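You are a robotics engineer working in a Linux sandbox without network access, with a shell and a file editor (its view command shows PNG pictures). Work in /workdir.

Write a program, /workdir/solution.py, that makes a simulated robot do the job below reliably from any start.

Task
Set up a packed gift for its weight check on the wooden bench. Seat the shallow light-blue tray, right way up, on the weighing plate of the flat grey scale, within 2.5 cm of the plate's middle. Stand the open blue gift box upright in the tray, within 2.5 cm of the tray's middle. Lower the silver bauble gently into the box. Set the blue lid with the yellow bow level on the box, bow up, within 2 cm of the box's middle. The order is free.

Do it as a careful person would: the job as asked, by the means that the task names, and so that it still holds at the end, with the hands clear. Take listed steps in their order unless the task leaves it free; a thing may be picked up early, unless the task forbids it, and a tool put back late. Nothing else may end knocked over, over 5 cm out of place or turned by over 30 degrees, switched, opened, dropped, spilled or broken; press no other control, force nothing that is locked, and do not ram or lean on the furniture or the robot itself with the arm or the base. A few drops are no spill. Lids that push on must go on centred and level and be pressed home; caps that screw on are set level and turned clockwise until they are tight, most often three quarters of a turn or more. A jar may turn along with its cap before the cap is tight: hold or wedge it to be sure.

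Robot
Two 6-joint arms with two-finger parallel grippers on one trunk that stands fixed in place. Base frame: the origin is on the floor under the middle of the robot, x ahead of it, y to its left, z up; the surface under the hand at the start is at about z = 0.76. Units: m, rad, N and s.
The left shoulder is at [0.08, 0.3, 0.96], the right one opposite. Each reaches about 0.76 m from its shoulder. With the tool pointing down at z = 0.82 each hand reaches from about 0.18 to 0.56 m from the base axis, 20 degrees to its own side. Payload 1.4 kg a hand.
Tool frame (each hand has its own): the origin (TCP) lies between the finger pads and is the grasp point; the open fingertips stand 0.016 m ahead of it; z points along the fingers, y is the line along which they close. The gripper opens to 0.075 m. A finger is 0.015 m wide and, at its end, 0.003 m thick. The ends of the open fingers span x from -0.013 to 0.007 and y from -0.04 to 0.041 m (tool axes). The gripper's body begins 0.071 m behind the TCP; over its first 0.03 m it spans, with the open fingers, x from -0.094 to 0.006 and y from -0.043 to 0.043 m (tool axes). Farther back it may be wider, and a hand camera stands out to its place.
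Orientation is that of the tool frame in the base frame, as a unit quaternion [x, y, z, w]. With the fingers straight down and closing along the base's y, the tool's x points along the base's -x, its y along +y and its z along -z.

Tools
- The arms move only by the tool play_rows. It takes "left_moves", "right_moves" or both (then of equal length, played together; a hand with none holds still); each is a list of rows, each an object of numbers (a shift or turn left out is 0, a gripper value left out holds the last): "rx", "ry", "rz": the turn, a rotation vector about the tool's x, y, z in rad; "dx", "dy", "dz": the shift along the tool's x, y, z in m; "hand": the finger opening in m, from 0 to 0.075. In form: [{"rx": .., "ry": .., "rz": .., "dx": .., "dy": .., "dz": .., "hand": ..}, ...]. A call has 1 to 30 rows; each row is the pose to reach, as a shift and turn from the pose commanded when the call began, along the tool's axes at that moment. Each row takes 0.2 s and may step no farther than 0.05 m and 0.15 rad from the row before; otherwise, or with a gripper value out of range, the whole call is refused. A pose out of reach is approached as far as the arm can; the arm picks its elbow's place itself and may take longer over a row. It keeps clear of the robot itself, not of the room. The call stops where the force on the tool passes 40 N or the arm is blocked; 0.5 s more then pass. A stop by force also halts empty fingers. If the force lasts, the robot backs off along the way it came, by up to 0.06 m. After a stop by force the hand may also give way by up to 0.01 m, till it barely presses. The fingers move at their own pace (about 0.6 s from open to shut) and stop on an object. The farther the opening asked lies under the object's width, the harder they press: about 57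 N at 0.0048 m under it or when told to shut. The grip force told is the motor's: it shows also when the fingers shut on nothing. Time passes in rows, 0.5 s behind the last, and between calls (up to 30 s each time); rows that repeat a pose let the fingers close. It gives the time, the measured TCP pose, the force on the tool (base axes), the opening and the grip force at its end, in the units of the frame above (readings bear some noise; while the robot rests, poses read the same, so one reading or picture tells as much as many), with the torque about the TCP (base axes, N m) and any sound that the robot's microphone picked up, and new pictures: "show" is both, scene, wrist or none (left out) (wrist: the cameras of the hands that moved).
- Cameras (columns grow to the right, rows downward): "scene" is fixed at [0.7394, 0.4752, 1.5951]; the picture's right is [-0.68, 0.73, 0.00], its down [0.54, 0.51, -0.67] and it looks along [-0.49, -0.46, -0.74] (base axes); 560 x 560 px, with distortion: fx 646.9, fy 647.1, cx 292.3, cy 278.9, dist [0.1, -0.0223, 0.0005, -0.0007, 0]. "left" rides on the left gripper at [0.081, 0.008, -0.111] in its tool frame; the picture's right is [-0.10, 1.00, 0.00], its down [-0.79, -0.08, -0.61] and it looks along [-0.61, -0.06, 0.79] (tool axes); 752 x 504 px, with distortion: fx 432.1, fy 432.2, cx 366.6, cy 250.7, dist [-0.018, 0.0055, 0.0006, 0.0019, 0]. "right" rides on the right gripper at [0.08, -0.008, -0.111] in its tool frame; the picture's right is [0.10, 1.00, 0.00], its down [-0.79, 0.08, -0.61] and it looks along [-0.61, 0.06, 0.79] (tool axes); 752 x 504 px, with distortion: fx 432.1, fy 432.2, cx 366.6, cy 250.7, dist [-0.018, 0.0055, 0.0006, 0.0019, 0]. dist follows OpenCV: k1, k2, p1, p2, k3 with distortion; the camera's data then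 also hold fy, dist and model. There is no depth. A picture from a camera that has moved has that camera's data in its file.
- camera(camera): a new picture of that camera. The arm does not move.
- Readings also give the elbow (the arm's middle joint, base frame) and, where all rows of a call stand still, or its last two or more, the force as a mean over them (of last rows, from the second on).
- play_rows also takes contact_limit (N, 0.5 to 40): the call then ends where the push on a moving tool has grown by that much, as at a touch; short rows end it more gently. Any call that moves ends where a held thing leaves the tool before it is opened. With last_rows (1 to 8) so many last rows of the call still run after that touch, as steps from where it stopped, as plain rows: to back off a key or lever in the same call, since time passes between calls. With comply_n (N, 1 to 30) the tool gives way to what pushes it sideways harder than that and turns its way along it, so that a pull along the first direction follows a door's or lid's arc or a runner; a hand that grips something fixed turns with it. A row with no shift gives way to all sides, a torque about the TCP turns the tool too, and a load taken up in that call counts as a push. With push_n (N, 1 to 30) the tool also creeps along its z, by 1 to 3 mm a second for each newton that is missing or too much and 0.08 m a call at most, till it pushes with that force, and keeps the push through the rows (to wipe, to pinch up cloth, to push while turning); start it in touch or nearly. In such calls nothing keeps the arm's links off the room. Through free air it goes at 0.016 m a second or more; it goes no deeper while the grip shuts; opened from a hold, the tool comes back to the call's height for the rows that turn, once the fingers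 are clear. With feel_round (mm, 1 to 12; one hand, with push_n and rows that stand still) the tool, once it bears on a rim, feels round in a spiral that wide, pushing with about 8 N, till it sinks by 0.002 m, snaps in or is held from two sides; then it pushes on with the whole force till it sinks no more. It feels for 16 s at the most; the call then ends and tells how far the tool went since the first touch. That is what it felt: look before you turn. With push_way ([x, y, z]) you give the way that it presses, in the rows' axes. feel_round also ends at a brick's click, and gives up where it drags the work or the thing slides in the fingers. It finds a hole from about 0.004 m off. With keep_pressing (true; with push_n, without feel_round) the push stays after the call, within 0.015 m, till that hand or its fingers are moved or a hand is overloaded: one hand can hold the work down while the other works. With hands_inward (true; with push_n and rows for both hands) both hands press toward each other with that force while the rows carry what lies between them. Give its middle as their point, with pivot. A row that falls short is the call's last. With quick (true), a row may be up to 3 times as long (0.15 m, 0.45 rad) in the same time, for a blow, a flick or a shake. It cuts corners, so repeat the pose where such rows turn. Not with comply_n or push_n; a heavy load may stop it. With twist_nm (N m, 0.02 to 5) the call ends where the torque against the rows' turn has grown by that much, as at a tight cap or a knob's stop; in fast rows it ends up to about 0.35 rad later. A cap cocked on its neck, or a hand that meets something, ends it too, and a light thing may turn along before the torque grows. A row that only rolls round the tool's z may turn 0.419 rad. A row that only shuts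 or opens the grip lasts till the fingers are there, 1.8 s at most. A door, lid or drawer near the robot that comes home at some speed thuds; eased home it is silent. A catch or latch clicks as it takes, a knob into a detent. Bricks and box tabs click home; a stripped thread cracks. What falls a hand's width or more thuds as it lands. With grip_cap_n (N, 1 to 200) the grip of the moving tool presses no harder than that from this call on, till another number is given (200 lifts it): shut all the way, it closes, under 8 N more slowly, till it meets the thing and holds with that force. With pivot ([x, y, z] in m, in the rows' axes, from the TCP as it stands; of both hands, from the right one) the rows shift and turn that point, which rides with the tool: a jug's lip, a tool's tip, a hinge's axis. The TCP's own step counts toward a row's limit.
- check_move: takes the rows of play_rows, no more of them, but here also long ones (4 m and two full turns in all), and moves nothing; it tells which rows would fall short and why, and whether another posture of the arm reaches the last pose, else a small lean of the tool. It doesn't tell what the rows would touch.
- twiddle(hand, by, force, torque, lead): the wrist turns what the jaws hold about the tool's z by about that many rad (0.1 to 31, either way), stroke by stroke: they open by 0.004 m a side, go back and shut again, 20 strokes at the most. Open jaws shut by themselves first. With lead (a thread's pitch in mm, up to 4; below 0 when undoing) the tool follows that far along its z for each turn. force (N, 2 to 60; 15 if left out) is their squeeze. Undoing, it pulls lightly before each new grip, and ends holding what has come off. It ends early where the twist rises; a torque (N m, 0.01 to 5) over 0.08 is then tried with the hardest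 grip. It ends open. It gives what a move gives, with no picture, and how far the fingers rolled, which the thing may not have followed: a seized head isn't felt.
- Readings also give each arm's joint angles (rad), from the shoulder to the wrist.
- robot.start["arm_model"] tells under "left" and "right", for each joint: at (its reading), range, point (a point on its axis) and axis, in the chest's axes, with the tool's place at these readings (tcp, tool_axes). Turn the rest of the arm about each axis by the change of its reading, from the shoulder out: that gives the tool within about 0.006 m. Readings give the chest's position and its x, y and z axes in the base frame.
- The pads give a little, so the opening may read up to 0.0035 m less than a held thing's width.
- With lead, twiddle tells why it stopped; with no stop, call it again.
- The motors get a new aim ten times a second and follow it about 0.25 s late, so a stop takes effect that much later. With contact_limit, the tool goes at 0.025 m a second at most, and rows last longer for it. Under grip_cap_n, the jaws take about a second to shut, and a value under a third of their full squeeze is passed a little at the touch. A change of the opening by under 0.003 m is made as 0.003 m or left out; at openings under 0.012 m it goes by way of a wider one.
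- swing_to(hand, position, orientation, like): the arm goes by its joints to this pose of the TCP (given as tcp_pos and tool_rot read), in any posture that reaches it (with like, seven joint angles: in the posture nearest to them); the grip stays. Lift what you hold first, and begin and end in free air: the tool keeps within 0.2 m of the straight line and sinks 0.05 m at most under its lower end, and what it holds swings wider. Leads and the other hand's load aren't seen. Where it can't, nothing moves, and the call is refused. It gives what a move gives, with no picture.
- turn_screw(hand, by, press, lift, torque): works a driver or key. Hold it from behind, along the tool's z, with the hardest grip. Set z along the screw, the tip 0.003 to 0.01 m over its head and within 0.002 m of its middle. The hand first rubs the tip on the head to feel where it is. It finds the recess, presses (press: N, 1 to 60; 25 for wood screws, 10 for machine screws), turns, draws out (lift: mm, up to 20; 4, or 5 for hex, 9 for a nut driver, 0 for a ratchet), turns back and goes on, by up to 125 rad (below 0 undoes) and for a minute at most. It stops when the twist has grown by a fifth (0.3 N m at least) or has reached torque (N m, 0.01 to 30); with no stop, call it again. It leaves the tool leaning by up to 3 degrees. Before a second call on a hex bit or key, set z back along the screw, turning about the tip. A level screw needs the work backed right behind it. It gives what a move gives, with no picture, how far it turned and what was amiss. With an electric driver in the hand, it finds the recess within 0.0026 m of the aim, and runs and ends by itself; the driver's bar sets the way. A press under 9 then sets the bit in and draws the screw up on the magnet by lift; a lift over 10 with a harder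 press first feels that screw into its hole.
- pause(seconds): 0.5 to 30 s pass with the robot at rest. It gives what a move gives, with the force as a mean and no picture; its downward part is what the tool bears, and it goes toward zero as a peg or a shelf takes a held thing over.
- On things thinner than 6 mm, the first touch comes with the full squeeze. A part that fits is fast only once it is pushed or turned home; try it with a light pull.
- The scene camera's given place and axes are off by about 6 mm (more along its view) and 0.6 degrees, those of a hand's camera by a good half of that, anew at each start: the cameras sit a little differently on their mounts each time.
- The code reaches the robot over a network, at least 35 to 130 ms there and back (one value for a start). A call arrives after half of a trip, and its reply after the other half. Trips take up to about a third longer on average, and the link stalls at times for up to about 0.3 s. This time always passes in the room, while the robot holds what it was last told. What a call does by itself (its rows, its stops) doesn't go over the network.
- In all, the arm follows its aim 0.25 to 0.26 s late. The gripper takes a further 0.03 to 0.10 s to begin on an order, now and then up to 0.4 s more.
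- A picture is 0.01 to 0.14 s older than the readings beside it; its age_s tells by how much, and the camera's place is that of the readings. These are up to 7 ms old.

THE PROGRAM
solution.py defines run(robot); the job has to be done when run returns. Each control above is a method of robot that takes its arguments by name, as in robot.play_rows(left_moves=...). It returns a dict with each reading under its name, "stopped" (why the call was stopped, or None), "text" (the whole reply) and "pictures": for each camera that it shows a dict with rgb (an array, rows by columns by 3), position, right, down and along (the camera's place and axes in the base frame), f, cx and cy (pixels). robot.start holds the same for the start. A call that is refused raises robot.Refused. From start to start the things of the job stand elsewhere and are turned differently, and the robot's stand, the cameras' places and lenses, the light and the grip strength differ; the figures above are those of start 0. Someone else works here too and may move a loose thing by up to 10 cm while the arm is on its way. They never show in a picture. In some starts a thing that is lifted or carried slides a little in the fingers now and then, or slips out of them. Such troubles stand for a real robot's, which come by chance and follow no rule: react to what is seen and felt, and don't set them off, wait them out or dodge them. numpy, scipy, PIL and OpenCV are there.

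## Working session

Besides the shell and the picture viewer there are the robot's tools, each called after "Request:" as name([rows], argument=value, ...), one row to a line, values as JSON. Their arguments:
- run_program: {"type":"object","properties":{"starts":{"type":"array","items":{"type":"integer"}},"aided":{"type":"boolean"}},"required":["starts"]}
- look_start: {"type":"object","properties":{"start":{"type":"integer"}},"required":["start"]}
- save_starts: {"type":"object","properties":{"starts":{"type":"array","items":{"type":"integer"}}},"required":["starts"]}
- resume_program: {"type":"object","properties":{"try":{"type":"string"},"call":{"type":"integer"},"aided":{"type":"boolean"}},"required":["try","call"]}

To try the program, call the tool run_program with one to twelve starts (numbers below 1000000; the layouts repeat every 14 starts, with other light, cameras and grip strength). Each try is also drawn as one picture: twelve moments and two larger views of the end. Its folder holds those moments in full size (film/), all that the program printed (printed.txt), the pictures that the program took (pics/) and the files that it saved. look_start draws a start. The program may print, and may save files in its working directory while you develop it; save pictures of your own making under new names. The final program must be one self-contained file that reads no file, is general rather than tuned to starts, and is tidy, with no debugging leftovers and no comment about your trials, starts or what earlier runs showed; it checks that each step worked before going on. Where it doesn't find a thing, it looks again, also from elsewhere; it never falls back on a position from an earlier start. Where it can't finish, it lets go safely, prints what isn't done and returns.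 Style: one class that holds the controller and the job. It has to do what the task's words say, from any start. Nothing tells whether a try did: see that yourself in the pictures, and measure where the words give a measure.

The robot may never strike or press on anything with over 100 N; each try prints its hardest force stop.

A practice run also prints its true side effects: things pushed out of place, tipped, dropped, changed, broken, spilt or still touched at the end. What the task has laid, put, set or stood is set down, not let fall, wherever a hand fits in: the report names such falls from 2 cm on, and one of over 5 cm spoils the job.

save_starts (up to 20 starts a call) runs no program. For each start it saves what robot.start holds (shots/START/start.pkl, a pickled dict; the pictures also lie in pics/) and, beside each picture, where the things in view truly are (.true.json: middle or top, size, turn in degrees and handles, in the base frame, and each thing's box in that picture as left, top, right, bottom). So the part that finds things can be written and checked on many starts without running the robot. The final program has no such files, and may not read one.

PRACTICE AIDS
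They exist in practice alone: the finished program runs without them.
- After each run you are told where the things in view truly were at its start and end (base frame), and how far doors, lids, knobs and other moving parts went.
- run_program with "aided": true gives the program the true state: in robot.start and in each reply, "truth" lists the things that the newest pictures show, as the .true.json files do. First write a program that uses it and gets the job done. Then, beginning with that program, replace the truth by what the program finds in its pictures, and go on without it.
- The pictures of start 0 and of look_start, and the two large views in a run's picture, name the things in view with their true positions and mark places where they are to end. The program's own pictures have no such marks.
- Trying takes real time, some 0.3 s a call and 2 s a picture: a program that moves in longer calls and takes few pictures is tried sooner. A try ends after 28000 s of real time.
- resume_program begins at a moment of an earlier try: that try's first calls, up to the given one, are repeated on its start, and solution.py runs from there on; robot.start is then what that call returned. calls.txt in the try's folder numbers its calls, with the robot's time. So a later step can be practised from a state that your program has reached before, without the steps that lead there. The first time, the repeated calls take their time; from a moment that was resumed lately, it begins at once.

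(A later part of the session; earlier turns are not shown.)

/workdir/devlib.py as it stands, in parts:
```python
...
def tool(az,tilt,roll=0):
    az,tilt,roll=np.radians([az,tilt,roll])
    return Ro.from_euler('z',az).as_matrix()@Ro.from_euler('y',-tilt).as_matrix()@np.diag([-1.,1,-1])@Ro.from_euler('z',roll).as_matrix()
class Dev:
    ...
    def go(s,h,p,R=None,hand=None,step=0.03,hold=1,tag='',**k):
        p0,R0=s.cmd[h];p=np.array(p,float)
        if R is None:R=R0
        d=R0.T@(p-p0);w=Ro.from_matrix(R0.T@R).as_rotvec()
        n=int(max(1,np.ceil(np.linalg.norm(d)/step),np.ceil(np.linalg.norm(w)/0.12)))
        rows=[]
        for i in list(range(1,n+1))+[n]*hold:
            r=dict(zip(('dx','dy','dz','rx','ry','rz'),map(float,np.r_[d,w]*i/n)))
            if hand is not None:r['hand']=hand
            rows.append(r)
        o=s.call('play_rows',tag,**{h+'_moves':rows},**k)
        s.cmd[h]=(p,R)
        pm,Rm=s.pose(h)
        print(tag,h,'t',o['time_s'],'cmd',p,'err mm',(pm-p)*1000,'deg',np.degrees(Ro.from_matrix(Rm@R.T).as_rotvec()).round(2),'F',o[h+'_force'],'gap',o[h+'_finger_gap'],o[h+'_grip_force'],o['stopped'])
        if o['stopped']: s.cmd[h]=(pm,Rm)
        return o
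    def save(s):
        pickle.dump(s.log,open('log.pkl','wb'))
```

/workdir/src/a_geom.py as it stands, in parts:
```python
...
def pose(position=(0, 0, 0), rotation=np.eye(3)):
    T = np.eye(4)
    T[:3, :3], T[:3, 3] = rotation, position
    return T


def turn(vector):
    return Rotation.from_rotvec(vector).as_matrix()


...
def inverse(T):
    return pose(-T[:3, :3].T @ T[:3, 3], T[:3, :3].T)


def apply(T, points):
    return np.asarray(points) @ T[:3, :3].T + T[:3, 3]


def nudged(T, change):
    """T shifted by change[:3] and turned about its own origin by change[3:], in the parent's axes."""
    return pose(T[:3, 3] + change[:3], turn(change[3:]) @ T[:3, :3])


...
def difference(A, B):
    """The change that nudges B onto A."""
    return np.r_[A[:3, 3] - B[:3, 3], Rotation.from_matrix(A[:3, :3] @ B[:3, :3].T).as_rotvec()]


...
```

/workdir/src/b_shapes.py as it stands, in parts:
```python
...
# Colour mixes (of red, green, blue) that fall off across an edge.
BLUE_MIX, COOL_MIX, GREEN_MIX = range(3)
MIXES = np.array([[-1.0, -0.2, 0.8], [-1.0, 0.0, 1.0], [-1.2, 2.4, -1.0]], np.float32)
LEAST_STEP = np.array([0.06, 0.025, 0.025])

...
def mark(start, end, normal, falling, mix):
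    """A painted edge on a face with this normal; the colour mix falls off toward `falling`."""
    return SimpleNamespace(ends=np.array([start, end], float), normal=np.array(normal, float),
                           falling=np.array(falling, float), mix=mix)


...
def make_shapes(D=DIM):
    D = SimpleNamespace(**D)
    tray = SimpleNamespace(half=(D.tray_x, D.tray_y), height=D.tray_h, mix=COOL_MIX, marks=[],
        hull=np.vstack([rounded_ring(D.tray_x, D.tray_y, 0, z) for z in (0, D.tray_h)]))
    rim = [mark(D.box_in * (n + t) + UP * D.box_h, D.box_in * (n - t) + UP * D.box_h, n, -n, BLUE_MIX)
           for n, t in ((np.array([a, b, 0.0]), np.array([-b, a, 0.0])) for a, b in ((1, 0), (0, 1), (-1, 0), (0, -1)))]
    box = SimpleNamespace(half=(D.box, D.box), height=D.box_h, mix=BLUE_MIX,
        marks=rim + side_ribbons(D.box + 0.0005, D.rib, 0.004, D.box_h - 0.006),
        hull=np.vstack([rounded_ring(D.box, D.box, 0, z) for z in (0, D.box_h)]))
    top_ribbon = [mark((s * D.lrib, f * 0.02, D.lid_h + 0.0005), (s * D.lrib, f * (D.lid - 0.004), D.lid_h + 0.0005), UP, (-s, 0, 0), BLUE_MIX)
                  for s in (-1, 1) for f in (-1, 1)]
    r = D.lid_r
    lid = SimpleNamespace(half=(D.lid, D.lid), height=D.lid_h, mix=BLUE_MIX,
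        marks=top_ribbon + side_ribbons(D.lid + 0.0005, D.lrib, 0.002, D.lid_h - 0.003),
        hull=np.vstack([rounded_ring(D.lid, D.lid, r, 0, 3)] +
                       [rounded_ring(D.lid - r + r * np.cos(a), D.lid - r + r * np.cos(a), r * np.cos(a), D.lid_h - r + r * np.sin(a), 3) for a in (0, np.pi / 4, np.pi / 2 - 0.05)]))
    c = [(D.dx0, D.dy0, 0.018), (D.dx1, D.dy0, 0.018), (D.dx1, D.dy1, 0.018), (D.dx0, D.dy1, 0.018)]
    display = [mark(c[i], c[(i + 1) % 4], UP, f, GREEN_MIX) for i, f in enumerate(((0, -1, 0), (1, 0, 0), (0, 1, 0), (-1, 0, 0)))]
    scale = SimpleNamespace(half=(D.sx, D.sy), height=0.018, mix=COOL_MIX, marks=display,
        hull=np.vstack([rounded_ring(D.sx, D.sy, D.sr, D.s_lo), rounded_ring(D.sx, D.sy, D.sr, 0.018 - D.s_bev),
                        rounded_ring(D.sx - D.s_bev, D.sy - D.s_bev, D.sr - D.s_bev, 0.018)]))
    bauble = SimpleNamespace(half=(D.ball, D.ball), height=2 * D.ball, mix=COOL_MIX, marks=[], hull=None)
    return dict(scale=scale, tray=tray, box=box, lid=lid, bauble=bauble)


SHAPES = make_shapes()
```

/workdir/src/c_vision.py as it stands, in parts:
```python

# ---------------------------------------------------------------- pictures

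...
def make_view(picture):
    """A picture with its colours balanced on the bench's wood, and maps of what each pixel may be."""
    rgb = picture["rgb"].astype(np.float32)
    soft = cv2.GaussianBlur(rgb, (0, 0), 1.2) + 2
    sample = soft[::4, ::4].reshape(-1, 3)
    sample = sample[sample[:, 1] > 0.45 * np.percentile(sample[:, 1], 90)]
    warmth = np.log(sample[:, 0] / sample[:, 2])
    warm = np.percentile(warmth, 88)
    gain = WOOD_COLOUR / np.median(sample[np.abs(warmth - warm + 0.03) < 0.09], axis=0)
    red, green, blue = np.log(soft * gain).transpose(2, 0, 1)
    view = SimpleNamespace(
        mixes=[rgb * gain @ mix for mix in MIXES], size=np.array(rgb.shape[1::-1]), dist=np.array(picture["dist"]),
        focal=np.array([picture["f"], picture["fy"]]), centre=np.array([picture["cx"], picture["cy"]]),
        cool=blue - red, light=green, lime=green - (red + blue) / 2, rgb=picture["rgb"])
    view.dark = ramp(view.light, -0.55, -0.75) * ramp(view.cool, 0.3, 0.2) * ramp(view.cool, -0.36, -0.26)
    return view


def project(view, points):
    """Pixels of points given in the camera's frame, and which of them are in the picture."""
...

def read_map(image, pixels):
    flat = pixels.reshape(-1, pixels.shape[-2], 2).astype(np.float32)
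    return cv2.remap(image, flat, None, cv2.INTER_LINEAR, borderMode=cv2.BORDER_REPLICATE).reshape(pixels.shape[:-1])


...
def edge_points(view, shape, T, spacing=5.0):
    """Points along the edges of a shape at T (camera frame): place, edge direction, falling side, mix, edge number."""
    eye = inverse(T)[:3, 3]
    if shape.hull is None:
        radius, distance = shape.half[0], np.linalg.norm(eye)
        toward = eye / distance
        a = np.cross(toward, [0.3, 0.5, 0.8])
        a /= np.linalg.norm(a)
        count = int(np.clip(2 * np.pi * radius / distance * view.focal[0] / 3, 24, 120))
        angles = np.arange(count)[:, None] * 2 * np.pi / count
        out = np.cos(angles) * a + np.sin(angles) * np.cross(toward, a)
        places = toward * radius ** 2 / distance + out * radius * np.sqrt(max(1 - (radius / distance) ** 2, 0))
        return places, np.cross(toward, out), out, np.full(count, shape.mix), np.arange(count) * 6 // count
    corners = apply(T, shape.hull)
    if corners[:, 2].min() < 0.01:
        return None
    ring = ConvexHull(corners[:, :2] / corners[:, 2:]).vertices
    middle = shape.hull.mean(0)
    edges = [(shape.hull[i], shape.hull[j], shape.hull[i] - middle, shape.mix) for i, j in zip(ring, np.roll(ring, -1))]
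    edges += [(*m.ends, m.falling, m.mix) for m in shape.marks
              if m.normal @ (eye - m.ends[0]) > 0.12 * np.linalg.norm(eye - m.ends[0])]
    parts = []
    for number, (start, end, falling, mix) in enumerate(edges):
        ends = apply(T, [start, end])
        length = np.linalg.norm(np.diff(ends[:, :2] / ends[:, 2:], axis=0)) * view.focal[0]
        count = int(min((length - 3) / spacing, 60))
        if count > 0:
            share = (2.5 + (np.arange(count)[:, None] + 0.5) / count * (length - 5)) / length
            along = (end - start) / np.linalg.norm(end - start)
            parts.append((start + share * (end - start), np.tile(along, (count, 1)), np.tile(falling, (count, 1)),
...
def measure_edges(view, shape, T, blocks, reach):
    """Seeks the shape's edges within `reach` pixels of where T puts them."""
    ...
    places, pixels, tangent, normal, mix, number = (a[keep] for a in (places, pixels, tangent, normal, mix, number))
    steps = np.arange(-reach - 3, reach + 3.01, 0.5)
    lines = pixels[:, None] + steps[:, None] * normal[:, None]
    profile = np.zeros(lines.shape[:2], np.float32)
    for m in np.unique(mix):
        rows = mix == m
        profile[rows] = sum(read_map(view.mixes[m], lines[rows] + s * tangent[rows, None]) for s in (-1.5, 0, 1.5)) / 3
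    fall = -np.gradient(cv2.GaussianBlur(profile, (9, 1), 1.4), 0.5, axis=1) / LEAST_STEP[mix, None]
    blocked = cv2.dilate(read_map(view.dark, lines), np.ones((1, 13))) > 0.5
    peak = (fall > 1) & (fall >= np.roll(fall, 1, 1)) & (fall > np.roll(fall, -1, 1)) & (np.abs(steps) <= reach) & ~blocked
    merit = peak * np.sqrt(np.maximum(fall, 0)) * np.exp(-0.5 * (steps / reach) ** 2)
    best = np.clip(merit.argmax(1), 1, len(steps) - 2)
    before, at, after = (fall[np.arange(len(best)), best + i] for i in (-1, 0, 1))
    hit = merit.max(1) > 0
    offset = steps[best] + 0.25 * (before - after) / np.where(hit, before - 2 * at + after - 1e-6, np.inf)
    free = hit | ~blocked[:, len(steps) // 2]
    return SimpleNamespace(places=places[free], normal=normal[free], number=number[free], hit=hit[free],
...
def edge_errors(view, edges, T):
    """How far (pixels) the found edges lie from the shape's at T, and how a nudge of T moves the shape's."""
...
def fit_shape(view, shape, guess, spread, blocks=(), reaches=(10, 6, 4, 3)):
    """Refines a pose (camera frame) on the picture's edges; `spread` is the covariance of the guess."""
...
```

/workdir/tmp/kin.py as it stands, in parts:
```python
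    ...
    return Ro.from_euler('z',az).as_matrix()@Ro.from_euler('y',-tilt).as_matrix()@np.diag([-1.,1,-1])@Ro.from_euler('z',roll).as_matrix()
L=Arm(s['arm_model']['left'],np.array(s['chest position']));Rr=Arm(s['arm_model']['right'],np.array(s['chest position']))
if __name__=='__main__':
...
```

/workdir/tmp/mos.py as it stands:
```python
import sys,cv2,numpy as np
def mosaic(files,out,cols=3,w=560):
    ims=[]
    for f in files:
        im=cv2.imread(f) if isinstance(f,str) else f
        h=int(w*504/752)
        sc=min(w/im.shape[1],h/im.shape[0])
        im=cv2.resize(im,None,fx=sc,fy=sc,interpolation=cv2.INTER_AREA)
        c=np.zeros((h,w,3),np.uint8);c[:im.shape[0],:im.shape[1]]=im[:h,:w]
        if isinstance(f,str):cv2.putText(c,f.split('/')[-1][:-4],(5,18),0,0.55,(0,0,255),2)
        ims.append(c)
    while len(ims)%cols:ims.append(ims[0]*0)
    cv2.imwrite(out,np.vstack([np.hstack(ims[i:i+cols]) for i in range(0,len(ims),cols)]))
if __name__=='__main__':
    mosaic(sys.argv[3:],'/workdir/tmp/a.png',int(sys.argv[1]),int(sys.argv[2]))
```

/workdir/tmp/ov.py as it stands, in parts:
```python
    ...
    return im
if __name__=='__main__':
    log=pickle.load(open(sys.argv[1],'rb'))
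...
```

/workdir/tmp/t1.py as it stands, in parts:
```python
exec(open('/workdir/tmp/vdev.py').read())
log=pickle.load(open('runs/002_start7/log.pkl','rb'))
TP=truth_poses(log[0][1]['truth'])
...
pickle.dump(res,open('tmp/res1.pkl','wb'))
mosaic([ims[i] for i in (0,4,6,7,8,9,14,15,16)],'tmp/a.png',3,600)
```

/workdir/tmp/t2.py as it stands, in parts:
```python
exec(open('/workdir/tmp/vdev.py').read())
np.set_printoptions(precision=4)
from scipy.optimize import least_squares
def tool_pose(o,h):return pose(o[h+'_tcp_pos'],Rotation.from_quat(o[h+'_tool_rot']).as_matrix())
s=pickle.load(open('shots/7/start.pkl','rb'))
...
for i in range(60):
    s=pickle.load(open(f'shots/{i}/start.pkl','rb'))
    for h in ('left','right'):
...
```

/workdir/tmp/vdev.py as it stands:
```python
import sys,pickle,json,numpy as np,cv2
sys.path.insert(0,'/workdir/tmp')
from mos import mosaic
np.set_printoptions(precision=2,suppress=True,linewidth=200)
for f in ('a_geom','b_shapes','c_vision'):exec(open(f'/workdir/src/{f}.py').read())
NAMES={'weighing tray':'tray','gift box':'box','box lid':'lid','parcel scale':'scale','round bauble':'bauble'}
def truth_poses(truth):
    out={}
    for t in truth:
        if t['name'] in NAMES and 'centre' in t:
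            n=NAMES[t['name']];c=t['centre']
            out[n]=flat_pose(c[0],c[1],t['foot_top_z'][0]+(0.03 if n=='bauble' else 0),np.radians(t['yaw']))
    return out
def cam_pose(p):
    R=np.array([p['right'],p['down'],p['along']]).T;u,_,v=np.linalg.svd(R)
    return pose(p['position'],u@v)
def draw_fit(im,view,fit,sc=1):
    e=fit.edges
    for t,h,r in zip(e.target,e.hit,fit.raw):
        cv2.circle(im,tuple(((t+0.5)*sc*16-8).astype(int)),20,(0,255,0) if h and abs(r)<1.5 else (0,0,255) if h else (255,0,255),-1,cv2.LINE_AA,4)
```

```bash
cd /workdir; python3 - <<'E'
import re
s=open('src/b_shapes.py').read()
s=s.replace("BLUE_MIX, COOL_MIX, GREEN_MIX = range(3)","BLUE_MIX, COOL_MIX, GREEN_MIX, DARK_MIX = range(4)")
s=s.replace("[-1.2, 2.4, -1.0]], np","[-1.2, 2.4, -1.0], [-0.5, -0.5, 0.0]], np").replace("[0.06, 0.025, 0.025]","[0.06, 0.025, 0.025, 0.06]")
open('src/b_shapes.py','w').write(s)
s=open('src/c_vision.py').read()
s=s.replace("    if shape.hull is None:\n        radius","    if shape.radius:\n        radius").replace("radius, distance = shape.half[0],","radius, distance = shape.radius,")
s=s.replace("""    corners = apply(T, shape.hull)
    if corners[:, 2].min() < 0.01:
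        return None
    ring = ConvexHull(corners[:, :2] / corners[:, 2:]).vertices
    middle = shape.hull.mean(0)
    edges = [(shape.hull[i], shape.hull[j], shape.hull[i] - middle, shape.mix) for i, j in zip(ring, np.roll(ring, -1))]
    edges += [(*m.ends, m.falling, m.mix) for m in shape.marks
              if m.normal @ (eye - m.ends[0]) > 0.12 * np.linalg.norm(eye - m.ends[0])]
""","""    edges = [(*m.ends, m.falling, m.mix) for m in shape.marks
             if m.normal @ (eye - m.ends[0]) > 0.12 * np.linalg.norm(eye - m.ends[0])]
    if len(shape.hull):
        corners = apply(T, shape.hull)
        if corners[:, 2].min() < 0.01:
            return None
        ring = shape.hull[ConvexHull(corners[:, :2] / corners[:, 2:]).vertices]
        edges += [(a, b, a - shape.hull.mean(0), shape.mix) for a, b in zip(ring, np.roll(ring, -1, 0))]
""")
s=s.replace("read_map(view.dark, lines), np.ones((1, 13)))","read_map(view.covered, lines), np.ones((1, 9)))")
s=s.replace("    return view\n","    view.covered = np.zeros_like(green)\n    return view\n")
open('src/c_vision.py','w').write(s)
s=open('src/b_shapes.py').read()
s=s.replace("SimpleNamespace(half=(D.ball, D.ball),","SimpleNamespace(radius=D.ball, half=(D.ball, D.ball),").replace("= SimpleNamespace(half=","= SimpleNamespace(radius=0, half=")
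open('src/b_shapes.py','w').write(s)
E
cat > tmp/t3.py <<'E'
exec(open('/workdir/tmp/vdev.py').read())
np.set_printoptions(precision=4)
def tool_pose(o,h):return pose(o[h+'_tcp_pos'],Rotation.from_quat(o[h+'_tool_rot']).as_matrix())
# segments: x, t (outward from the pad), z ; last = falling (x,t,z)
SEG=np.array([[[0.003,0.0026,0.013],[0.003,0.0064,-0.007]],[[0.003,0.0085,-0.015],[0.003,0.019,-0.040]],[[-0.014,0,0.007],[-0.031,0,-0.028]],[[0.002,-0.0006,0.016],[0.002,0.0026,0.016]]])
FALL=[(0,1,0),(0,1,0),(0,-1,0),(0.6,0,0.8)]
SEGS=np.array([SEG,SEG])  # [outer finger, inner finger]
def shape(h,gap,SEGS):
    ms=[]
    for k,s in enumerate((1,-1) if h=='left' else (-1,1)):
        for seg,f in zip(SEGS[k],FALL):
            e=(seg+[0,gap/2,0])*[1,s,1];ms.append(mark(e[0],e[1],(0.6,0,-0.8),np.array(f)*[1,s,1],DARK_MIX))
    return SimpleNamespace(radius=0,hull=[],marks=ms)
data=[]
for i in range(60):
    s=pickle.load(open(f'shots/{i}/start.pkl','rb'))
    for h in ('left','right'):
        p=s['pictures'][h];v=make_view(p);v.mixes=[None]*3+[v.mixes[3]];v.cool=v.light=v.lime=v.dark=None
        data.append([i,h,v,inverse(cam_pose(p))@tool_pose(s,h)])
SP=np.diag([0.003,0.003,0.004]+[0.006]*3)**2
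for it in range(6):
    A=np.zeros((2,4,2,2));b=np.zeros((2,4,2));N=np.zeros((2,4,3));D=[];Q=[]
    for d in data:
        i,h,v,T0=d[:4];sh=shape(h,0.075,SEGS)
        f=fit_shape(v,sh,T0,SP,(),(30,20,12,8,5) if it<2 else (30,20,12,6,3));d[4:]=[f]
        D.append(difference(inverse(T0)@f.pose,np.eye(4)));Q.append((f.quality,np.sqrt(np.mean(f.raw[f.edges.hit]**2))))
        e=f.edges
        for n in range(8):
            m=(e.number==n)&e.hit
            if m.sum()==0:continue
            ends=sh.marks[n].ends;sv=(e.places[m]-ends[0])@(ends[1]-ends[0])/np.sum((ends[1]-ends[0])**2)
            # shift along `falling`
            err,sl=edge_errors(v,e,f.pose);g=sl[m,:3]@(f.pose[:3,:3]@sh.marks[n].falling)
            err0,_=edge_errors(v,e,f.pose)
            w=1/(1+(err[m]/2)**2);J=np.c_[(1-sv)*g,sv*g]
            A[n//4,n%4]+=J.T@(w[:,None]*J);b[n//4,n%4]+=J.T@(w*err[m])
    for k in range(2):
        for n in range(4):
            if n==3:x=np.ones(2)*b[k,n].sum()/A[k,n].sum()
            else:x=np.linalg.solve(A[k,n],b[k,n])
            SEGS[k,n]+=x[:,None]*np.array(FALL[n])
    D=np.array(D);print(it,np.percentile(Q,[0,10,50,100],axis=0).T.round(2).tolist())
    print(' mean L',D[0::2].mean(0)*1000,'R',D[1::2].mean(0)*1000,'\n std',D.std(0)*1000)
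print(SEGS.round(4).tolist())
ims=[]
for d in sorted(data,key=lambda d:d[4].quality)[:6]:
    im=d[2].rgb[:,:,::-1].copy();draw_fit(im,d[2],d[4]);ims.append(im[120:440,120:600])
mosaic(ims,'tmp/a.png',3,480)
E
time python3 tmp/t3.py
```

```text
0 [[0.56, 0.73, 0.84, 0.9], [0.74, 0.9, 1.06, 1.75]]
 mean L [ 2.5143  0.3912  5.3597 -2.027  16.0093  0.8955] R [ 1.8822 -0.4672  4.0659  4.9899 11.5165 -2.6337] 
 std [2.9928 2.1665 3.2206 5.1632 4.9784 2.8359]
1 [[0.59, 0.76, 0.97, 0.99], [0.2, 0.25, 0.3, 1.17]]
 mean L [ 2.412   0.4745  5.3101 -1.3537 11.6513  2.9931] R [ 1.868  -0.4376  3.9644  3.4601 10.2003 -2.5178] 
 std [2.9933 2.1527 3.2939 4.1757 3.8619 3.4377]
2 [[0.58, 0.77, 0.97, 1.0], [0.17, 0.2, 0.27, 0.88]]
 mean L [ 2.3712  0.4157  5.2444 -2.1392  8.635   1.0509] R [ 1.839  -0.3789  3.8812  3.422   8.2432 -0.8281] 
 std [2.9959 2.1366 3.2963 4.128  3.3113 2.2408]
3 [[0.58, 0.78, 0.97, 1.0], [0.16, 0.18, 0.23, 1.03]]
 mean L [ 2.3369  0.3915  5.2084 -2.1752  6.4972  0.3869] R [ 1.8055 -0.3626  3.8563  3.1718  6.5215 -0.4748] 
 std [2.9976 2.1387 3.3109 4.0534 3.2712 1.9489]
4 [[0.58, 0.78, 0.97, 1.0], [0.15, 0.18, 0.22, 1.11]]
 mean L [ 2.3044  0.3956  5.2152 -1.8158  5.164   0.6757] R [ 1.7766 -0.3579  3.8489  2.839   5.1664 -0.5289] 
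 std [2.9994 2.1424 3.3237 3.8478 3.341  1.9599]
5 [[0.58, 0.78, 0.97, 1.0], [0.15, 0.18, 0.22, 1.15]]
 mean L [ 2.2785  0.3958  5.22   -1.5459  4.1033  0.8208] R [ 1.7524 -0.3544  3.8502  2.5579  4.1618 -0.5821] 
 std [3.0002 2.1434 3.3276 3.6864 3.3542 2.006 ]
[[[[0.003, 0.0031, 0.013], [0.003, 0.0067, -0.007]], [[0.003, 0.0083, -0.015], [0.003, 0.0189, -0.04]], [[-0.014, 0.0003, 0.007], [-0.031, -0.0005, -0.028]], [[0.0011, -0.0006, 0.0149], [0.0011, 0.0026, 0.0149]]], [[[0.003, 0.0033, 0.013], [0.003, 0.0069, -0.007]], [[0.003, 0.0083, -0.015], [0.003, 0.0189, -0.04]], [[-0.014, 0.0006, 0.007], [-0.031, -0.0014, -0.028]], [[0.001, -0.0006, 0.0147], [0.001, 0.0026, 0.0147]]]]
real	0m11.571s
user	0m11.072s
sys	0m0.610s
```

View /workdir/tmp/a.png

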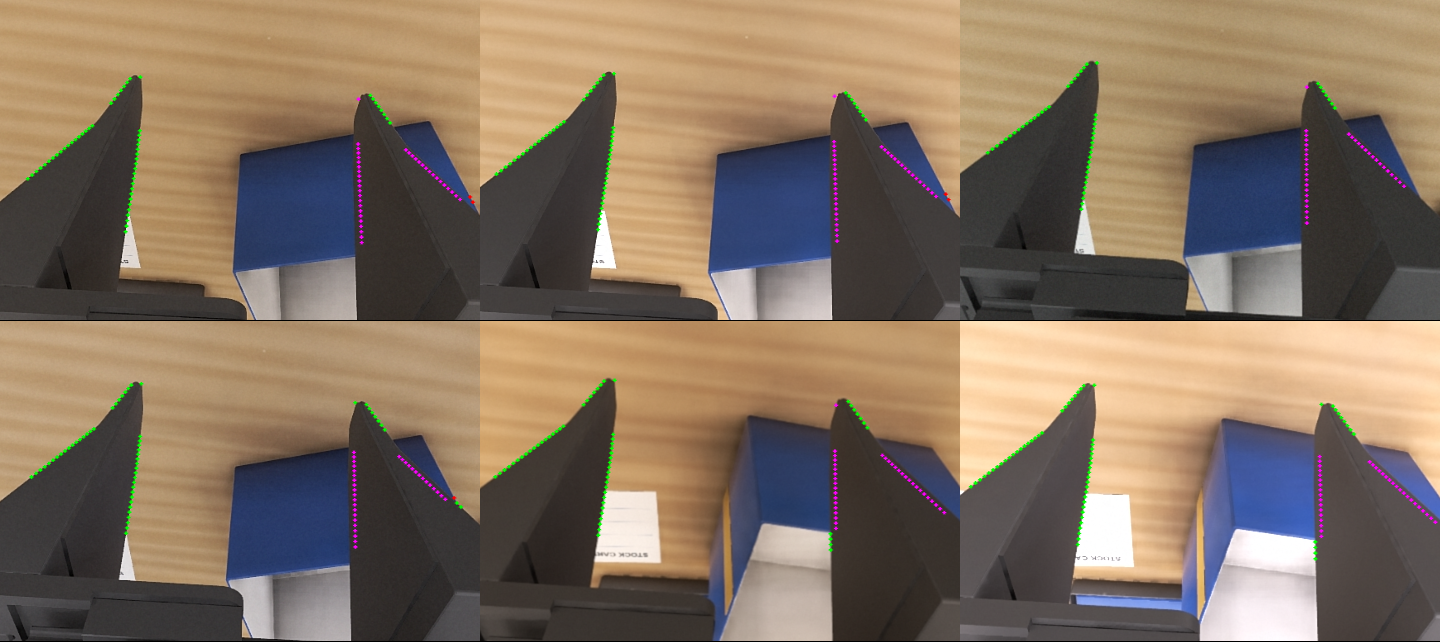

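```bash
cd /workdir; cat > explore2.py <<'E'
def run(robot):
    d=Dev(robot)
    T={t['name']:np.array(t['centre']) for t in robot.start['truth'] if 'centre' in t}
    sc,tr,li,bo,ba=(T[n] for n in('parcel scale','weighing tray','box lid','gift box','round bauble'))
    def P(o,dx,dy,z):return [o[0]+dx,o[1]+dy,z]
    d.go('right',[0.33,-0.3,0.98],hand=0.0,hold=3,tag='up',show='wrist')
    d.go('left',[0.30,0.25,0.98],hand=0.0,hold=3,tag='up',show='wrist')
    for p,R in [(P(tr,-0.06,0,0.9),tool(0,0)),(P(tr,-0.05,0.05,0.84),tool(0,35)),(P(li,-0.08,0.05,0.93),tool(-40,5)),(P(li,-0.07,0.05,0.88),tool(-40,40)),(P(li,-0.07,0.0,0.88),tool(0,40)),
                (P(sc,-0.2,0.1,0.95),tool(-25,5)),(P(sc,-0.12,0.1,0.86),tool(-25,25)),(P(sc,-0.1,0.08,0.84),tool(0,40)),(P(sc,-0.2,0.1,0.95),tool(-25,5)),(P(ba,-0.08,0,0.83),tool(0,40)),(P(sc,-0.2,0.1,0.95),tool(-25,5)),([0.3,0.25,0.98],tool(0,0))]:
        d.go('left',p,R,tag='L',show='wrist')
    for p,R in [(P(bo,-0.1,0,0.96),tool(0,5)),(P(bo,-0.12,-0.03,0.92),tool(0,40)),(P(bo,-0.12,-0.03,0.94),tool(35,40)),(P(li,-0.06,-0.06,0.95),tool(45,5)),(P(li,-0.06,-0.06,0.93),tool(50,40)),
                (P(sc,-0.22,-0.1,0.97),tool(25,5)),(P(sc,-0.17,-0.05,0.92),tool(0,35)),(P(sc,-0.22,-0.1,0.97),tool(25,5)),([0.33,-0.3,0.98],tool(0,0))]:
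        d.go('right',p,R,tag='R',show='wrist')
    d.save()
E
cat devlib.py explore2.py > solution.py
```

```text
(no output)
```

Request:
run_program(starts=[5,10], aided=true)

```text
start 5: the program ran to its end; ended at 48 s after 23 calls; force stops 0; side effects: none; picture: runs/005_start5/film.png
truly, at the start (base frame, m): weighing tray middle [0.377, 0.213, 0.766], turned -90.0 degrees; parcel scale pan top [0.658, 0.03, 0.778], turned -90.0 degrees; gift box middle [0.511, -0.213, 0.808], turned 80.0 degrees; weighing tray floor top [0.377, 0.213, 0.762], turned -90.0 degrees; round bauble middle [0.661, 0.183, 0.797], turned 105.0 degrees; gift box top [0.511, -0.213, 0.764], turned 80.0 degrees; box lid middle [0.418, 0.032, 0.786], turned 173.0 degrees; stock card middle [0.625, -0.4, 0.76], turned -87.0 degrees; tall glitter penguin middle [0.682, 0.401, 0.942], turned -98.0 degrees; parcel scale tare button middle [0.554, -0.025, 0.779], slid to -0.0 (shut 0.0, open 0.002); ink pad middle [0.75, -0.33, 0.768], turned -90.0 degrees; parcel scale middle [0.64, 0.03, 0.769], turned -90.0 degrees
truly, at the end (base frame, m): weighing tray middle [0.377, 0.213, 0.766], turned -90.0 degrees; parcel scale pan top [0.658, 0.03, 0.778], turned -90.0 degrees; gift box middle [0.511, -0.213, 0.808], turned 80.0 degrees; weighing tray floor top [0.377, 0.213, 0.762], turned -90.0 degrees; round bauble middle [0.661, 0.183, 0.797], turned 105.0 degrees; gift box top [0.511, -0.213, 0.764], turned 80.0 degrees; box lid middle [0.418, 0.032, 0.786], turned 173.0 degrees; stock card middle [0.625, -0.4, 0.76], turned -87.0 degrees; parcel scale tare button middle [0.554, -0.025, 0.779], slid to -0.0 (shut 0.0, open 0.002); tall glitter penguin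 middle [0.682, 0.401, 0.942], turned -98.0 degrees; top right bench drawer middle [0.57, 0.17, 0.629], slid to 0.0 (shut 0.0, open 0.42)
truly, parts that move: parcel scale tare button slides from 0 (shut) to 2 (open) mm: -0 at the start, -0 to -0 on the way, -0 at the end; top right bench drawer slides from 0 (shut) to 420 (open) mm: 0 at the start, 0 to 0 on the way, 0 at the end; middle right bench drawer slides from 0 (shut) to 420 (open) mm: 0 at the start, 0 to 0 on the way, 0 at the end; printer switch turns from 9 (shut) to -9 (open) degrees: 9 at the start, 9 to 9 on the way, 9 at the end
 F [-0.4, 0.6, 1.4] gap 0.0 35.0 None
L left t 7.6 cmd [0.327 0.263 0.84 ] err mm [ 0.  -1.8  0.1] deg [-0.29  0.56 -0.21] F [3.1, -0.4, 0.6] gap 0.0 35.2 None
L left t 10.0 cmd [0.338 0.082 0.93 ] err mm [-0.3  2.5  1.8] deg [-0.14 -0.31  0.34] F [-3.4, 2.6, -1.0] gap 0.0 34.9 None
L left t 12.0 cmd [0.348 0.082 0.88 ] err mm [-0.1 -1.1 -1.4] deg [0.55 0.5  0.05] F [3.2, -2.7, -0.1] gap 0.0 35.2 None
L left t 14.1 cmd [0.348 0.032 0.88 ] err mm [0.2 1.3 1.4] deg [-0.25 -0.24  0.03] F [1.0, -1.7, 0.7] gap 0.0 35.5 None
L left t 16.3 cmd [0.44 0.13 0.95] err mm [-1.6 -0.5  3.1] deg [ 0.13 -0.66  0.28] F [-6.4, 2.0, -2.6] gap 0.0 34.6 None
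L left t 18.1 cmd [0.52 0.13 0.86] err mm [ 0.9 -1.4  7.3] deg [-0.06 -0.67  0.06] F [-4.6, 1.9, 0.4] gap 0.0 35.5 None
L left t 19.9 cmd [0.54 0.11 0.84] err mm [ 0.1 -0.1 -2.3] deg [-0.28  0.59 -0.23] F [2.6, -1.1, 1.0] gap 0.0 35.2 None
L left t 22.1 cmd [0.44 0.13 0.95] err mm [0.  1.8 1.5] deg [ 0.05 -0.53  0.14] F [-4.6, 2.1, -1.3] gap 0.0 35.3 None
L left t 24.3 cmd [0.581 0.183 0.83 ] err mm [ 1.  -3.2  6.7] deg [-0.13 -0.24 -0.66] F [-0.2, -0.7, 1.4] gap 0.0 34.9 None
L left t 26.6 cmd [0.44 0.13 0.95] err mm [-0.2  2.1  1.9] deg [ 0.08 -0.3   0.5 ] F [-4.9, 3.4, -2.1] gap 0.0 35.2 None
L left t 28.8 cmd [0.3  0.25 0.98] err mm [ 2.7 -0.8 -0.7] deg [ 0.   -0.11 -0.46] F [2.5, -0.5, 1.9] gap 0.0 34.6 None
R right t 30.6 cmd [ 0.411 -0.213  0.96 ] err mm [-0.2  0.2  1.3] deg [ 0.33 -0.04  0.24] F [-5.1, -1.6, -0.9] gap 0.0 41.0 None
R right t 32.6 cmd [ 0.391 -0.243  0.92 ] err mm [ 0.9  2.6 -0.7] deg [0.36 0.48 0.01] F [4.5, 1.5, 0.8] gap 0.0 40.7 None
R right t 34.6 cmd [ 0.391 -0.243  0.94 ] err mm [-0.8  1.  -0.9] deg [ 0.03  0.18 -0.17] F [-2.6, 1.8, -1.2] gap 0.0 40.5 None
R right t 37.0 cmd [ 0.358 -0.028  0.95 ] err mm [-1.5 -0.2  2.5] deg [0.52 0.   0.24] F [-3.8, -4.7, -2.8] gap 0.0 41.2 None
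R right t 39.0 cmd [ 0.358 -0.028  0.93 ] err mm [-0.6  0.6 -2.6] deg [-0.33  0.42 -0.21] F [3.0, 3.0, 0.6] gap 0.0 40.8 None
R right t 41.2 cmd [ 0.42 -0.07  0.97] err mm [-1.2  1.6  2.5] deg [ 0.35 -0.33  0.58] F [-9.4, -6.1, -5.0] gap 0.0 40.9 None
R right t 43.2 cmd [ 0.47 -0.02  0.92] err mm [ 0.4 -1.2 -5.4] deg [-0.29  0.92  0.15] F [1.3, 0.9, -0.5] gap 0.0 40.8 None
R right t 45.2 cmd [ 0.42 -0.07  0.97] err mm [-1.3  0.8  2.3] deg [ 0.21 -0.59 -0.27] F [-5.3, -3.7, -2.5] gap 0.0 40.6 None
R right t 47.9 cmd [ 0.33 -0.3   0.98] err mm [ 1.4  0.3 -1.7] deg [-0.34  0.34 -0.11] F [0.7, 0.5, 0.2] gap 0.0 40.7 None

start 10: the program ran to its end; ended at 49 s after 23 calls; force stops 0; side effects: none; picture: runs/005_start10/film.png
truly, at the start (base frame, m): weighing tray middle [0.436, 0.245, 0.766], turned -90.0 degrees; parcel scale pan top [0.658, -0.02, 0.778], turned -90.0 degrees; gift box middle [0.546, -0.282, 0.808], turned -106.0 degrees; weighing tray floor top [0.436, 0.245, 0.762], turned -90.0 degrees; round bauble middle [0.709, 0.174, 0.797], turned 94.0 degrees; box lid middle [0.406, -0.044, 0.786], turned 67.0 degrees; tall glitter penguin middle [0.682, 0.351, 0.942], turned -98.0 degrees; parcel scale tare button middle [0.554, -0.075, 0.779], slid to -0.0 (shut 0.0, open 0.002); stock card middle [0.625, -0.45, 0.76], turned -87.0 degrees; ink pad middle [0.75, -0.38, 0.768], turned -90.0 degrees; parcel scale middle [0.64, -0.02, 0.769], turned -90.0 degrees
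truly, at the end (base frame, m): weighing tray middle [0.436, 0.245, 0.766], turned -90.0 degrees; parcel scale pan top [0.658, -0.02, 0.778], turned -90.0 degrees; gift box middle [0.546, -0.282, 0.808], turned -106.0 degrees; weighing tray floor top [0.436, 0.245, 0.762], turned -90.0 degrees; round bauble middle [0.709, 0.174, 0.797], turned 94.0 degrees; box lid middle [0.406, -0.044, 0.786], turned 67.0 degrees; parcel scale tare button middle [0.554, -0.075, 0.779], slid to -0.0 (shut 0.0, open 0.002); stock card middle [0.625, -0.45, 0.76], turned -87.0 degrees; tall glitter penguin middle [0.682, 0.351, 0.942], turned -98.0 degrees; small glitter penguin middle [0.441, 0.63, 0.886], turned -90.0 degrees
truly, parts that move: parcel scale tare button slides from 0 (shut) to 2 (open) mm: -0 at the start, -0 to -0 on the way, -0 at the end; top right bench drawer slides from 0 (shut) to 420 (open) mm: 0 at the start, 0 to 0 on the way, 0 at the end; middle right bench drawer slides from 0 (shut) to 420 (open) mm: 0 at the start, 0 to 0 on the way, 0 at the end; printer switch turns from 9 (shut) to -9 (open) degrees: 9 at the start, 9 to 9 on the way, 9 at the end; print key slides from 0 (shut) to 2 (open) mm: -0 at the start, -0 to -0 on the way, -0 at the end
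, 0.4, -1.2] gap 0.0 36.0 None
L left t 7.7 cmd [0.386 0.295 0.84 ] err mm [ 0.2  0.  -1.7] deg [0.04 0.56 0.25] F [4.4, -1.2, -0.8] gap 0.0 36.7 None
L left t 10.7 cmd [0.326 0.006 0.93 ] err mm [1.  2.3 2.7] deg [-0.32 -0.49  0.34] F [-4.1, 4.9, -1.4] gap 0.0 36.6 None
L left t 12.7 cmd [0.336 0.006 0.88 ] err mm [ 0.4 -0.1 -2.7] deg [0.53 0.67 0.27] F [3.1, -3.1, 0.2] gap 0.0 35.8 None
L left t 14.7 cmd [ 0.336 -0.044  0.88 ] err mm [-0.4  0.7  1.5] deg [-0.28 -0.24 -0.23] F [-1.7, 5.0, -1.7] gap 0.0 36.5 None
L left t 17.0 cmd [0.44 0.08 0.95] err mm [ 0.6 -0.5 -0.3] deg [-0.28 -0.93  0.25] F [-9.8, 4.1, -3.8] gap 0.0 35.9 None
L left t 18.8 cmd [0.52 0.08 0.86] err mm [-1.7 -1.8 -1.1] deg [0.25 0.23 0.09] F [1.9, -1.5, 0.4] gap 0.0 37.0 None
L left t 20.6 cmd [0.54 0.06 0.84] err mm [ 0.1  1.2 -3.5] deg [-0.03  0.48 -0.25] F [7.7, -5.0, -1.4] gap 0.0 36.6 None
L left t 22.8 cmd [0.44 0.08 0.95] err mm [ 4.1 -2.3  1.2] deg [-0.67 -1.66  0.13] F [-10.2, 4.9, -4.9] gap 0.0 36.0 None
L left t 25.4 cmd [0.629 0.174 0.83 ] err mm [ 0.2 -2.7  7.6] deg [-0.09 -0.24 -0.76] F [-1.7, 0.4, 0.6] gap 0.0 36.3 None
L left t 27.9 cmd [0.44 0.08 0.95] err mm [ 4.1 -0.1  2.2] deg [-0.59 -1.67  0.72] F [-5.6, 2.6, -2.3] gap 0.0 36.5 None
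L left t 30.3 cmd [0.3  0.25 0.98] err mm [ 1.7 -0.7 -1.5] deg [ 0.46  0.11 -0.23] F [3.0, -2.0, 0.9] gap 0.0 35.9 None
R right t 31.9 cmd [ 0.446 -0.282  0.96 ] err mm [-3.2 -1.4 -0.3] deg [-0.1   0.3  -0.23] F [-3.4, -0.5, -1.8] gap 0.0 36.4 None
R right t 33.9 cmd [ 0.426 -0.312  0.92 ] err mm [ 0.5  1.1 -0.9] deg [-0.14  0.38 -0.29] F [3.2, 0.7, 1.9] gap 0.0 36.1 None
R right t 35.9 cmd [ 0.426 -0.312  0.94 ] err mm [-0.3  0.4 -0.7] deg [-0.08  0.03 -0.11] F [-2.9, 1.6, -1.5] gap 0.0 36.6 None
R right t 38.3 cmd [ 0.346 -0.104  0.95 ] err mm [-3.8 -0.9  1. ] deg [ 0.49  0.12 -0.02] F [-4.7, -3.4, -1.6] gap 0.0 36.4 None
R right t 40.3 cmd [ 0.346 -0.104  0.93 ] err mm [ 0.8  0.9 -0.3] deg [-0.42  0.26 -0.16] F [3.4, 2.0, 1.3] gap 0.0 36.5 None
R right t 42.5 cmd [ 0.42 -0.12  0.97] err mm [-1.1  1.2  2.5] deg [ 0.22 -0.24  0.46] F [-9.6, -3.7, -4.6] gap 0.0 36.5 None
R right t 44.5 cmd [ 0.47 -0.07  0.92] err mm [ 0.3  0.3 -3.6] deg [-0.29  0.56  0.15] F [4.6, 3.3, 0.7] gap 0.0 36.5 None
R right t 46.5 cmd [ 0.42 -0.12  0.97] err mm [-0.4  1.2  1.6] deg [-0.05 -0.53 -0.14] F [-6.8, -2.1, -1.9] gap 0.0 36.1 None
R right t 48.7 cmd [ 0.33 -0.3   0.98] err mm [ 4.   0.1 -1.4] deg [-0.34  0.   -0.23] F [2.3, 0.0, 1.5] gap 0.0 36.6 None
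```

```bash
cd /workdir; cat >> src/b_shapes.py <<'E'
# A finger's outline as the hand's camera sees it, and the solids that hide the view: x, outward from the pad, z.
FINGER_EDGES = (((0.005, 0.0032, 0.0175), (0.005, 0.0068, -0.0025), (0, 1, 0)),
                ((0.005, 0.0083, -0.0105), (0.005, 0.0189, -0.0355), (0, 1, 0)),
                ((-0.012, 0.0004, 0.0115), (-0.029, -0.001, -0.0235), (0, -1, 0)),
                ((0.003, -0.0006, 0.0193), (0.003, 0.0026, 0.0193), (0.6, 0, 0.8)))
FINGER_SOLIDS = (((0.003, 0, 0.02), (0.003, 0.003, 0.02), (-0.012, 0, 0.016), (0.005, 0.008, -0.007), (-0.022, -0.001, -0.01)),
                 ((0.005, 0.008, -0.007), (-0.022, -0.001, -0.01), (0.005, 0.025, -0.046), (0.006, 0.025, -0.066),
                  (-0.05, -0.001, -0.066)))
PALM_SOLID = np.array([[x, y, z] for x, z in ((0.006, -0.057), (0.006, -0.1), (-0.05, -0.1)) for y in (-0.062, 0.062)])


def finger_shape(gap):
    marks = [mark(*(np.array([a, b]) + [0, gap / 2, 0]) * [1, side, 1], (0.6, 0, -0.8), np.array(falling) * [1, side, 1], DARK_MIX)
             for side in (-1, 1) for a, b, falling in FINGER_EDGES]
    return SimpleNamespace(radius=0, hull=[], marks=marks)


def gripper_solids(gap):
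    return [PALM_SOLID] + [(np.array(solid) + [0, gap / 2, 0]) * [1, side, 1] for side in (-1, 1) for solid in FINGER_SOLIDS]

E
sed -i 's/\[-0.5, -0.5, 0.0\]\]/[-0.4, 0.0, -0.6]]/; s/\[0.06, 0.025, 0.025, 0.06\]/[0.06, 0.025, 0.025, 0.04]/' src/b_shapes.py
python3 - <<'E'
s=open('/workdir/src/c_vision.py').read()
s=s.replace('''def read_map(''','''def cover(view, solids):
    """Marks the pixels that these convex solids (corners in the camera's frame) hide."""
    for corners in solids:
        if corners[:, 2].min() > 0.01:
            cv2.fillConvexPoly(view.covered, cv2.convexHull(project(view, corners)[0].round().astype(np.int32)), 1.0)


def read_map(''')
open('/workdir/src/c_vision.py','w').write(s)
E
cat >> tmp/vdev.py <<'E'
def tool_pose(o,h):return pose(o[h+'_tcp_pos'],Rotation.from_quat(o[h+'_tool_rot']).as_matrix())
def block(n,T):
    s=SHAPES[n];k=0.75 if n=='bauble' else 1
    return (T,np.r_[-np.array(s.half)*k,-0.022 if n=='bauble' else 0],np.r_[np.array(s.half)*k,0.022 if n=='bauble' else s.height])
E
cat > tmp/t4.py <<'E'
exec(open('/workdir/tmp/vdev.py').read())
# per-picture camera poses from all things jointly
def joint(v,C,TP,shapes,reaches,C0=None):
    for reach in reaches:
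        E={}
        for n in ('tray','box','lid','scale'):
            bl=[block(m,inverse(C)@TP[m]) for m in TP if m!=n]
            e=measure_edges(v,shapes[n],inverse(C)@TP[n],bl,reach)
            if e is not None:E[n]=e
        for tol in np.maximum(reach*np.array([1,.5,.3,.2]),0.8):
            H=np.diag([1/0.02]*3+[1/0.1]*3)**2;g=np.zeros(6);cost=0;cnt=0
            for n,e in E.items():
                T=inverse(C)@TP[n];err,sl=edge_errors(v,e,T)
                R=C[:3,:3].T;d=TP[n][:3,3]-C[:3,3];K=np.array([[0,-d[2],d[1]],[d[2],0,-d[0]],[-d[1],d[0],0]])
                J=sl@np.block([[-R,R@K],[np.zeros((3,3)),-R]])
                w=e.hit/(0.25+0.04*np.bincount(e.number,e.hit)[e.number])/(1+(err/tol)**2)**2
                H+=J.T@(w[:,None]*J);g+=J.T@(w*err);cnt+=(e.hit&(abs(err)<1.5)).sum()
            C=nudged(C,np.linalg.solve(H,g))
    return C,E,H,cnt
if __name__=='__main__':
  out=[]
  for run in ('002_start7','005_start5','005_start10'):
    log=pickle.load(open(f'runs/{run}/log.pkl','rb'));TP=truth_poses(log[0][1]['truth']);M={};prev={}
    for h in ('left','right'):
        p=log[0][1]['pictures'][h];T0=inverse(cam_pose(p))@tool_pose(log[0][1],h)
        f=fit_shape(make_view(p),finger_shape(0.075),T0,np.diag([0.003,0.003,0.004]+[0.006]*3)**2,(),(30,20,12,6,3));M[h]=f.pose;print(run,h,f.quality,difference(f.pose,T0)*1000)
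    pics=[]
    for tag,o in log[1:]:
        for h,p in o.get('pictures',{}).items():
            if h=='scene':continue
            v=make_view(p);cover(v,[apply(M[h],s) for s in gripper_solids(o[h+'_finger_gap'])]);C0=cam_pose(p)
            if h not in prev:
                cands=[joint(v,C0@pose((0,0,0),turn(np.radians([a,b,0]))),TP,SHAPES,(16,8,4,3)) for a in (-4,-2,0,2,4) for b in (-4,-2,0,2,4)]
                C,E,H,cnt=max(cands,key=lambda r:r[3]);prev[h]=inverse(C0)@C
            else:C,E,H,cnt=joint(v,C0@prev[h],TP,SHAPES,(20,12,8,4,3))
            print(h,cnt,end=', ')
            v.cool=v.light=v.lime=v.dark=None;v.mixes[3]=None
            pics.append(dict(h=h,v=v,C=C,C0=C0,tool=tool_pose(o,h),q=np.array(o[h+'_joint angles']),F=o[h+'_force'],cnt=cnt))
    print()
    out.append(dict(TP=TP,M=M,pics=pics,model=log[0][1]['arm_model']))
  for r in out:
    for p in r['pics']:p['v']=vars(p['v'])
  pickle.dump(out,open('tmp/calib.pkl','wb'))
E
time python3 tmp/t4.py
```

```text
002_start7 left 0.9782608695652174 [ 6.96 -0.18  3.14  9.55  2.98  4.62]
002_start7 right 0.9560439560439561 [ 0.06 -0.15  4.92  6.27 -2.61 -5.09]
right 235, left 401, left 281, left 291, left 269, left 218, left 0, left 263, right 242, right 188, right 136, right 213, right 254, 
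005_start5 left 0.967391304347826 [ 1.05 -1.14  2.06  6.23  1.86  3.01]
005_start5 right 0.9891304347826086 [-3.06 -0.6   1.77 -1.23 -2.9  -4.4 ]
right 260, left 331, left 306, left 278, left 262, left 293, left 297, left 358, left 222, left 166, left 366, left 103, left 356, left 329, right 308, right 280, right 372, right 308, right 268, right 362, right 230, right 367, right 263, 
005_start10 left 0.96875 [-2.33 -3.05 -3.36 -0.38  0.43 -0.42]
005_start10 right 0.9090909090909091 [ 1.14  0.12 -5.61  4.29 -0.76 -3.24]
right 197, left 181, left 210, left 99, left 211, left 157, left 264, left 296, left 124, left 99, left 310, left 4, left 288, left 173, right 325, right 202, right 309, right 279, right 234, right 354, right 179, right 353, right 208, 
real	0m9.088s
user	0m8.180s
sys	0m1.095s
```

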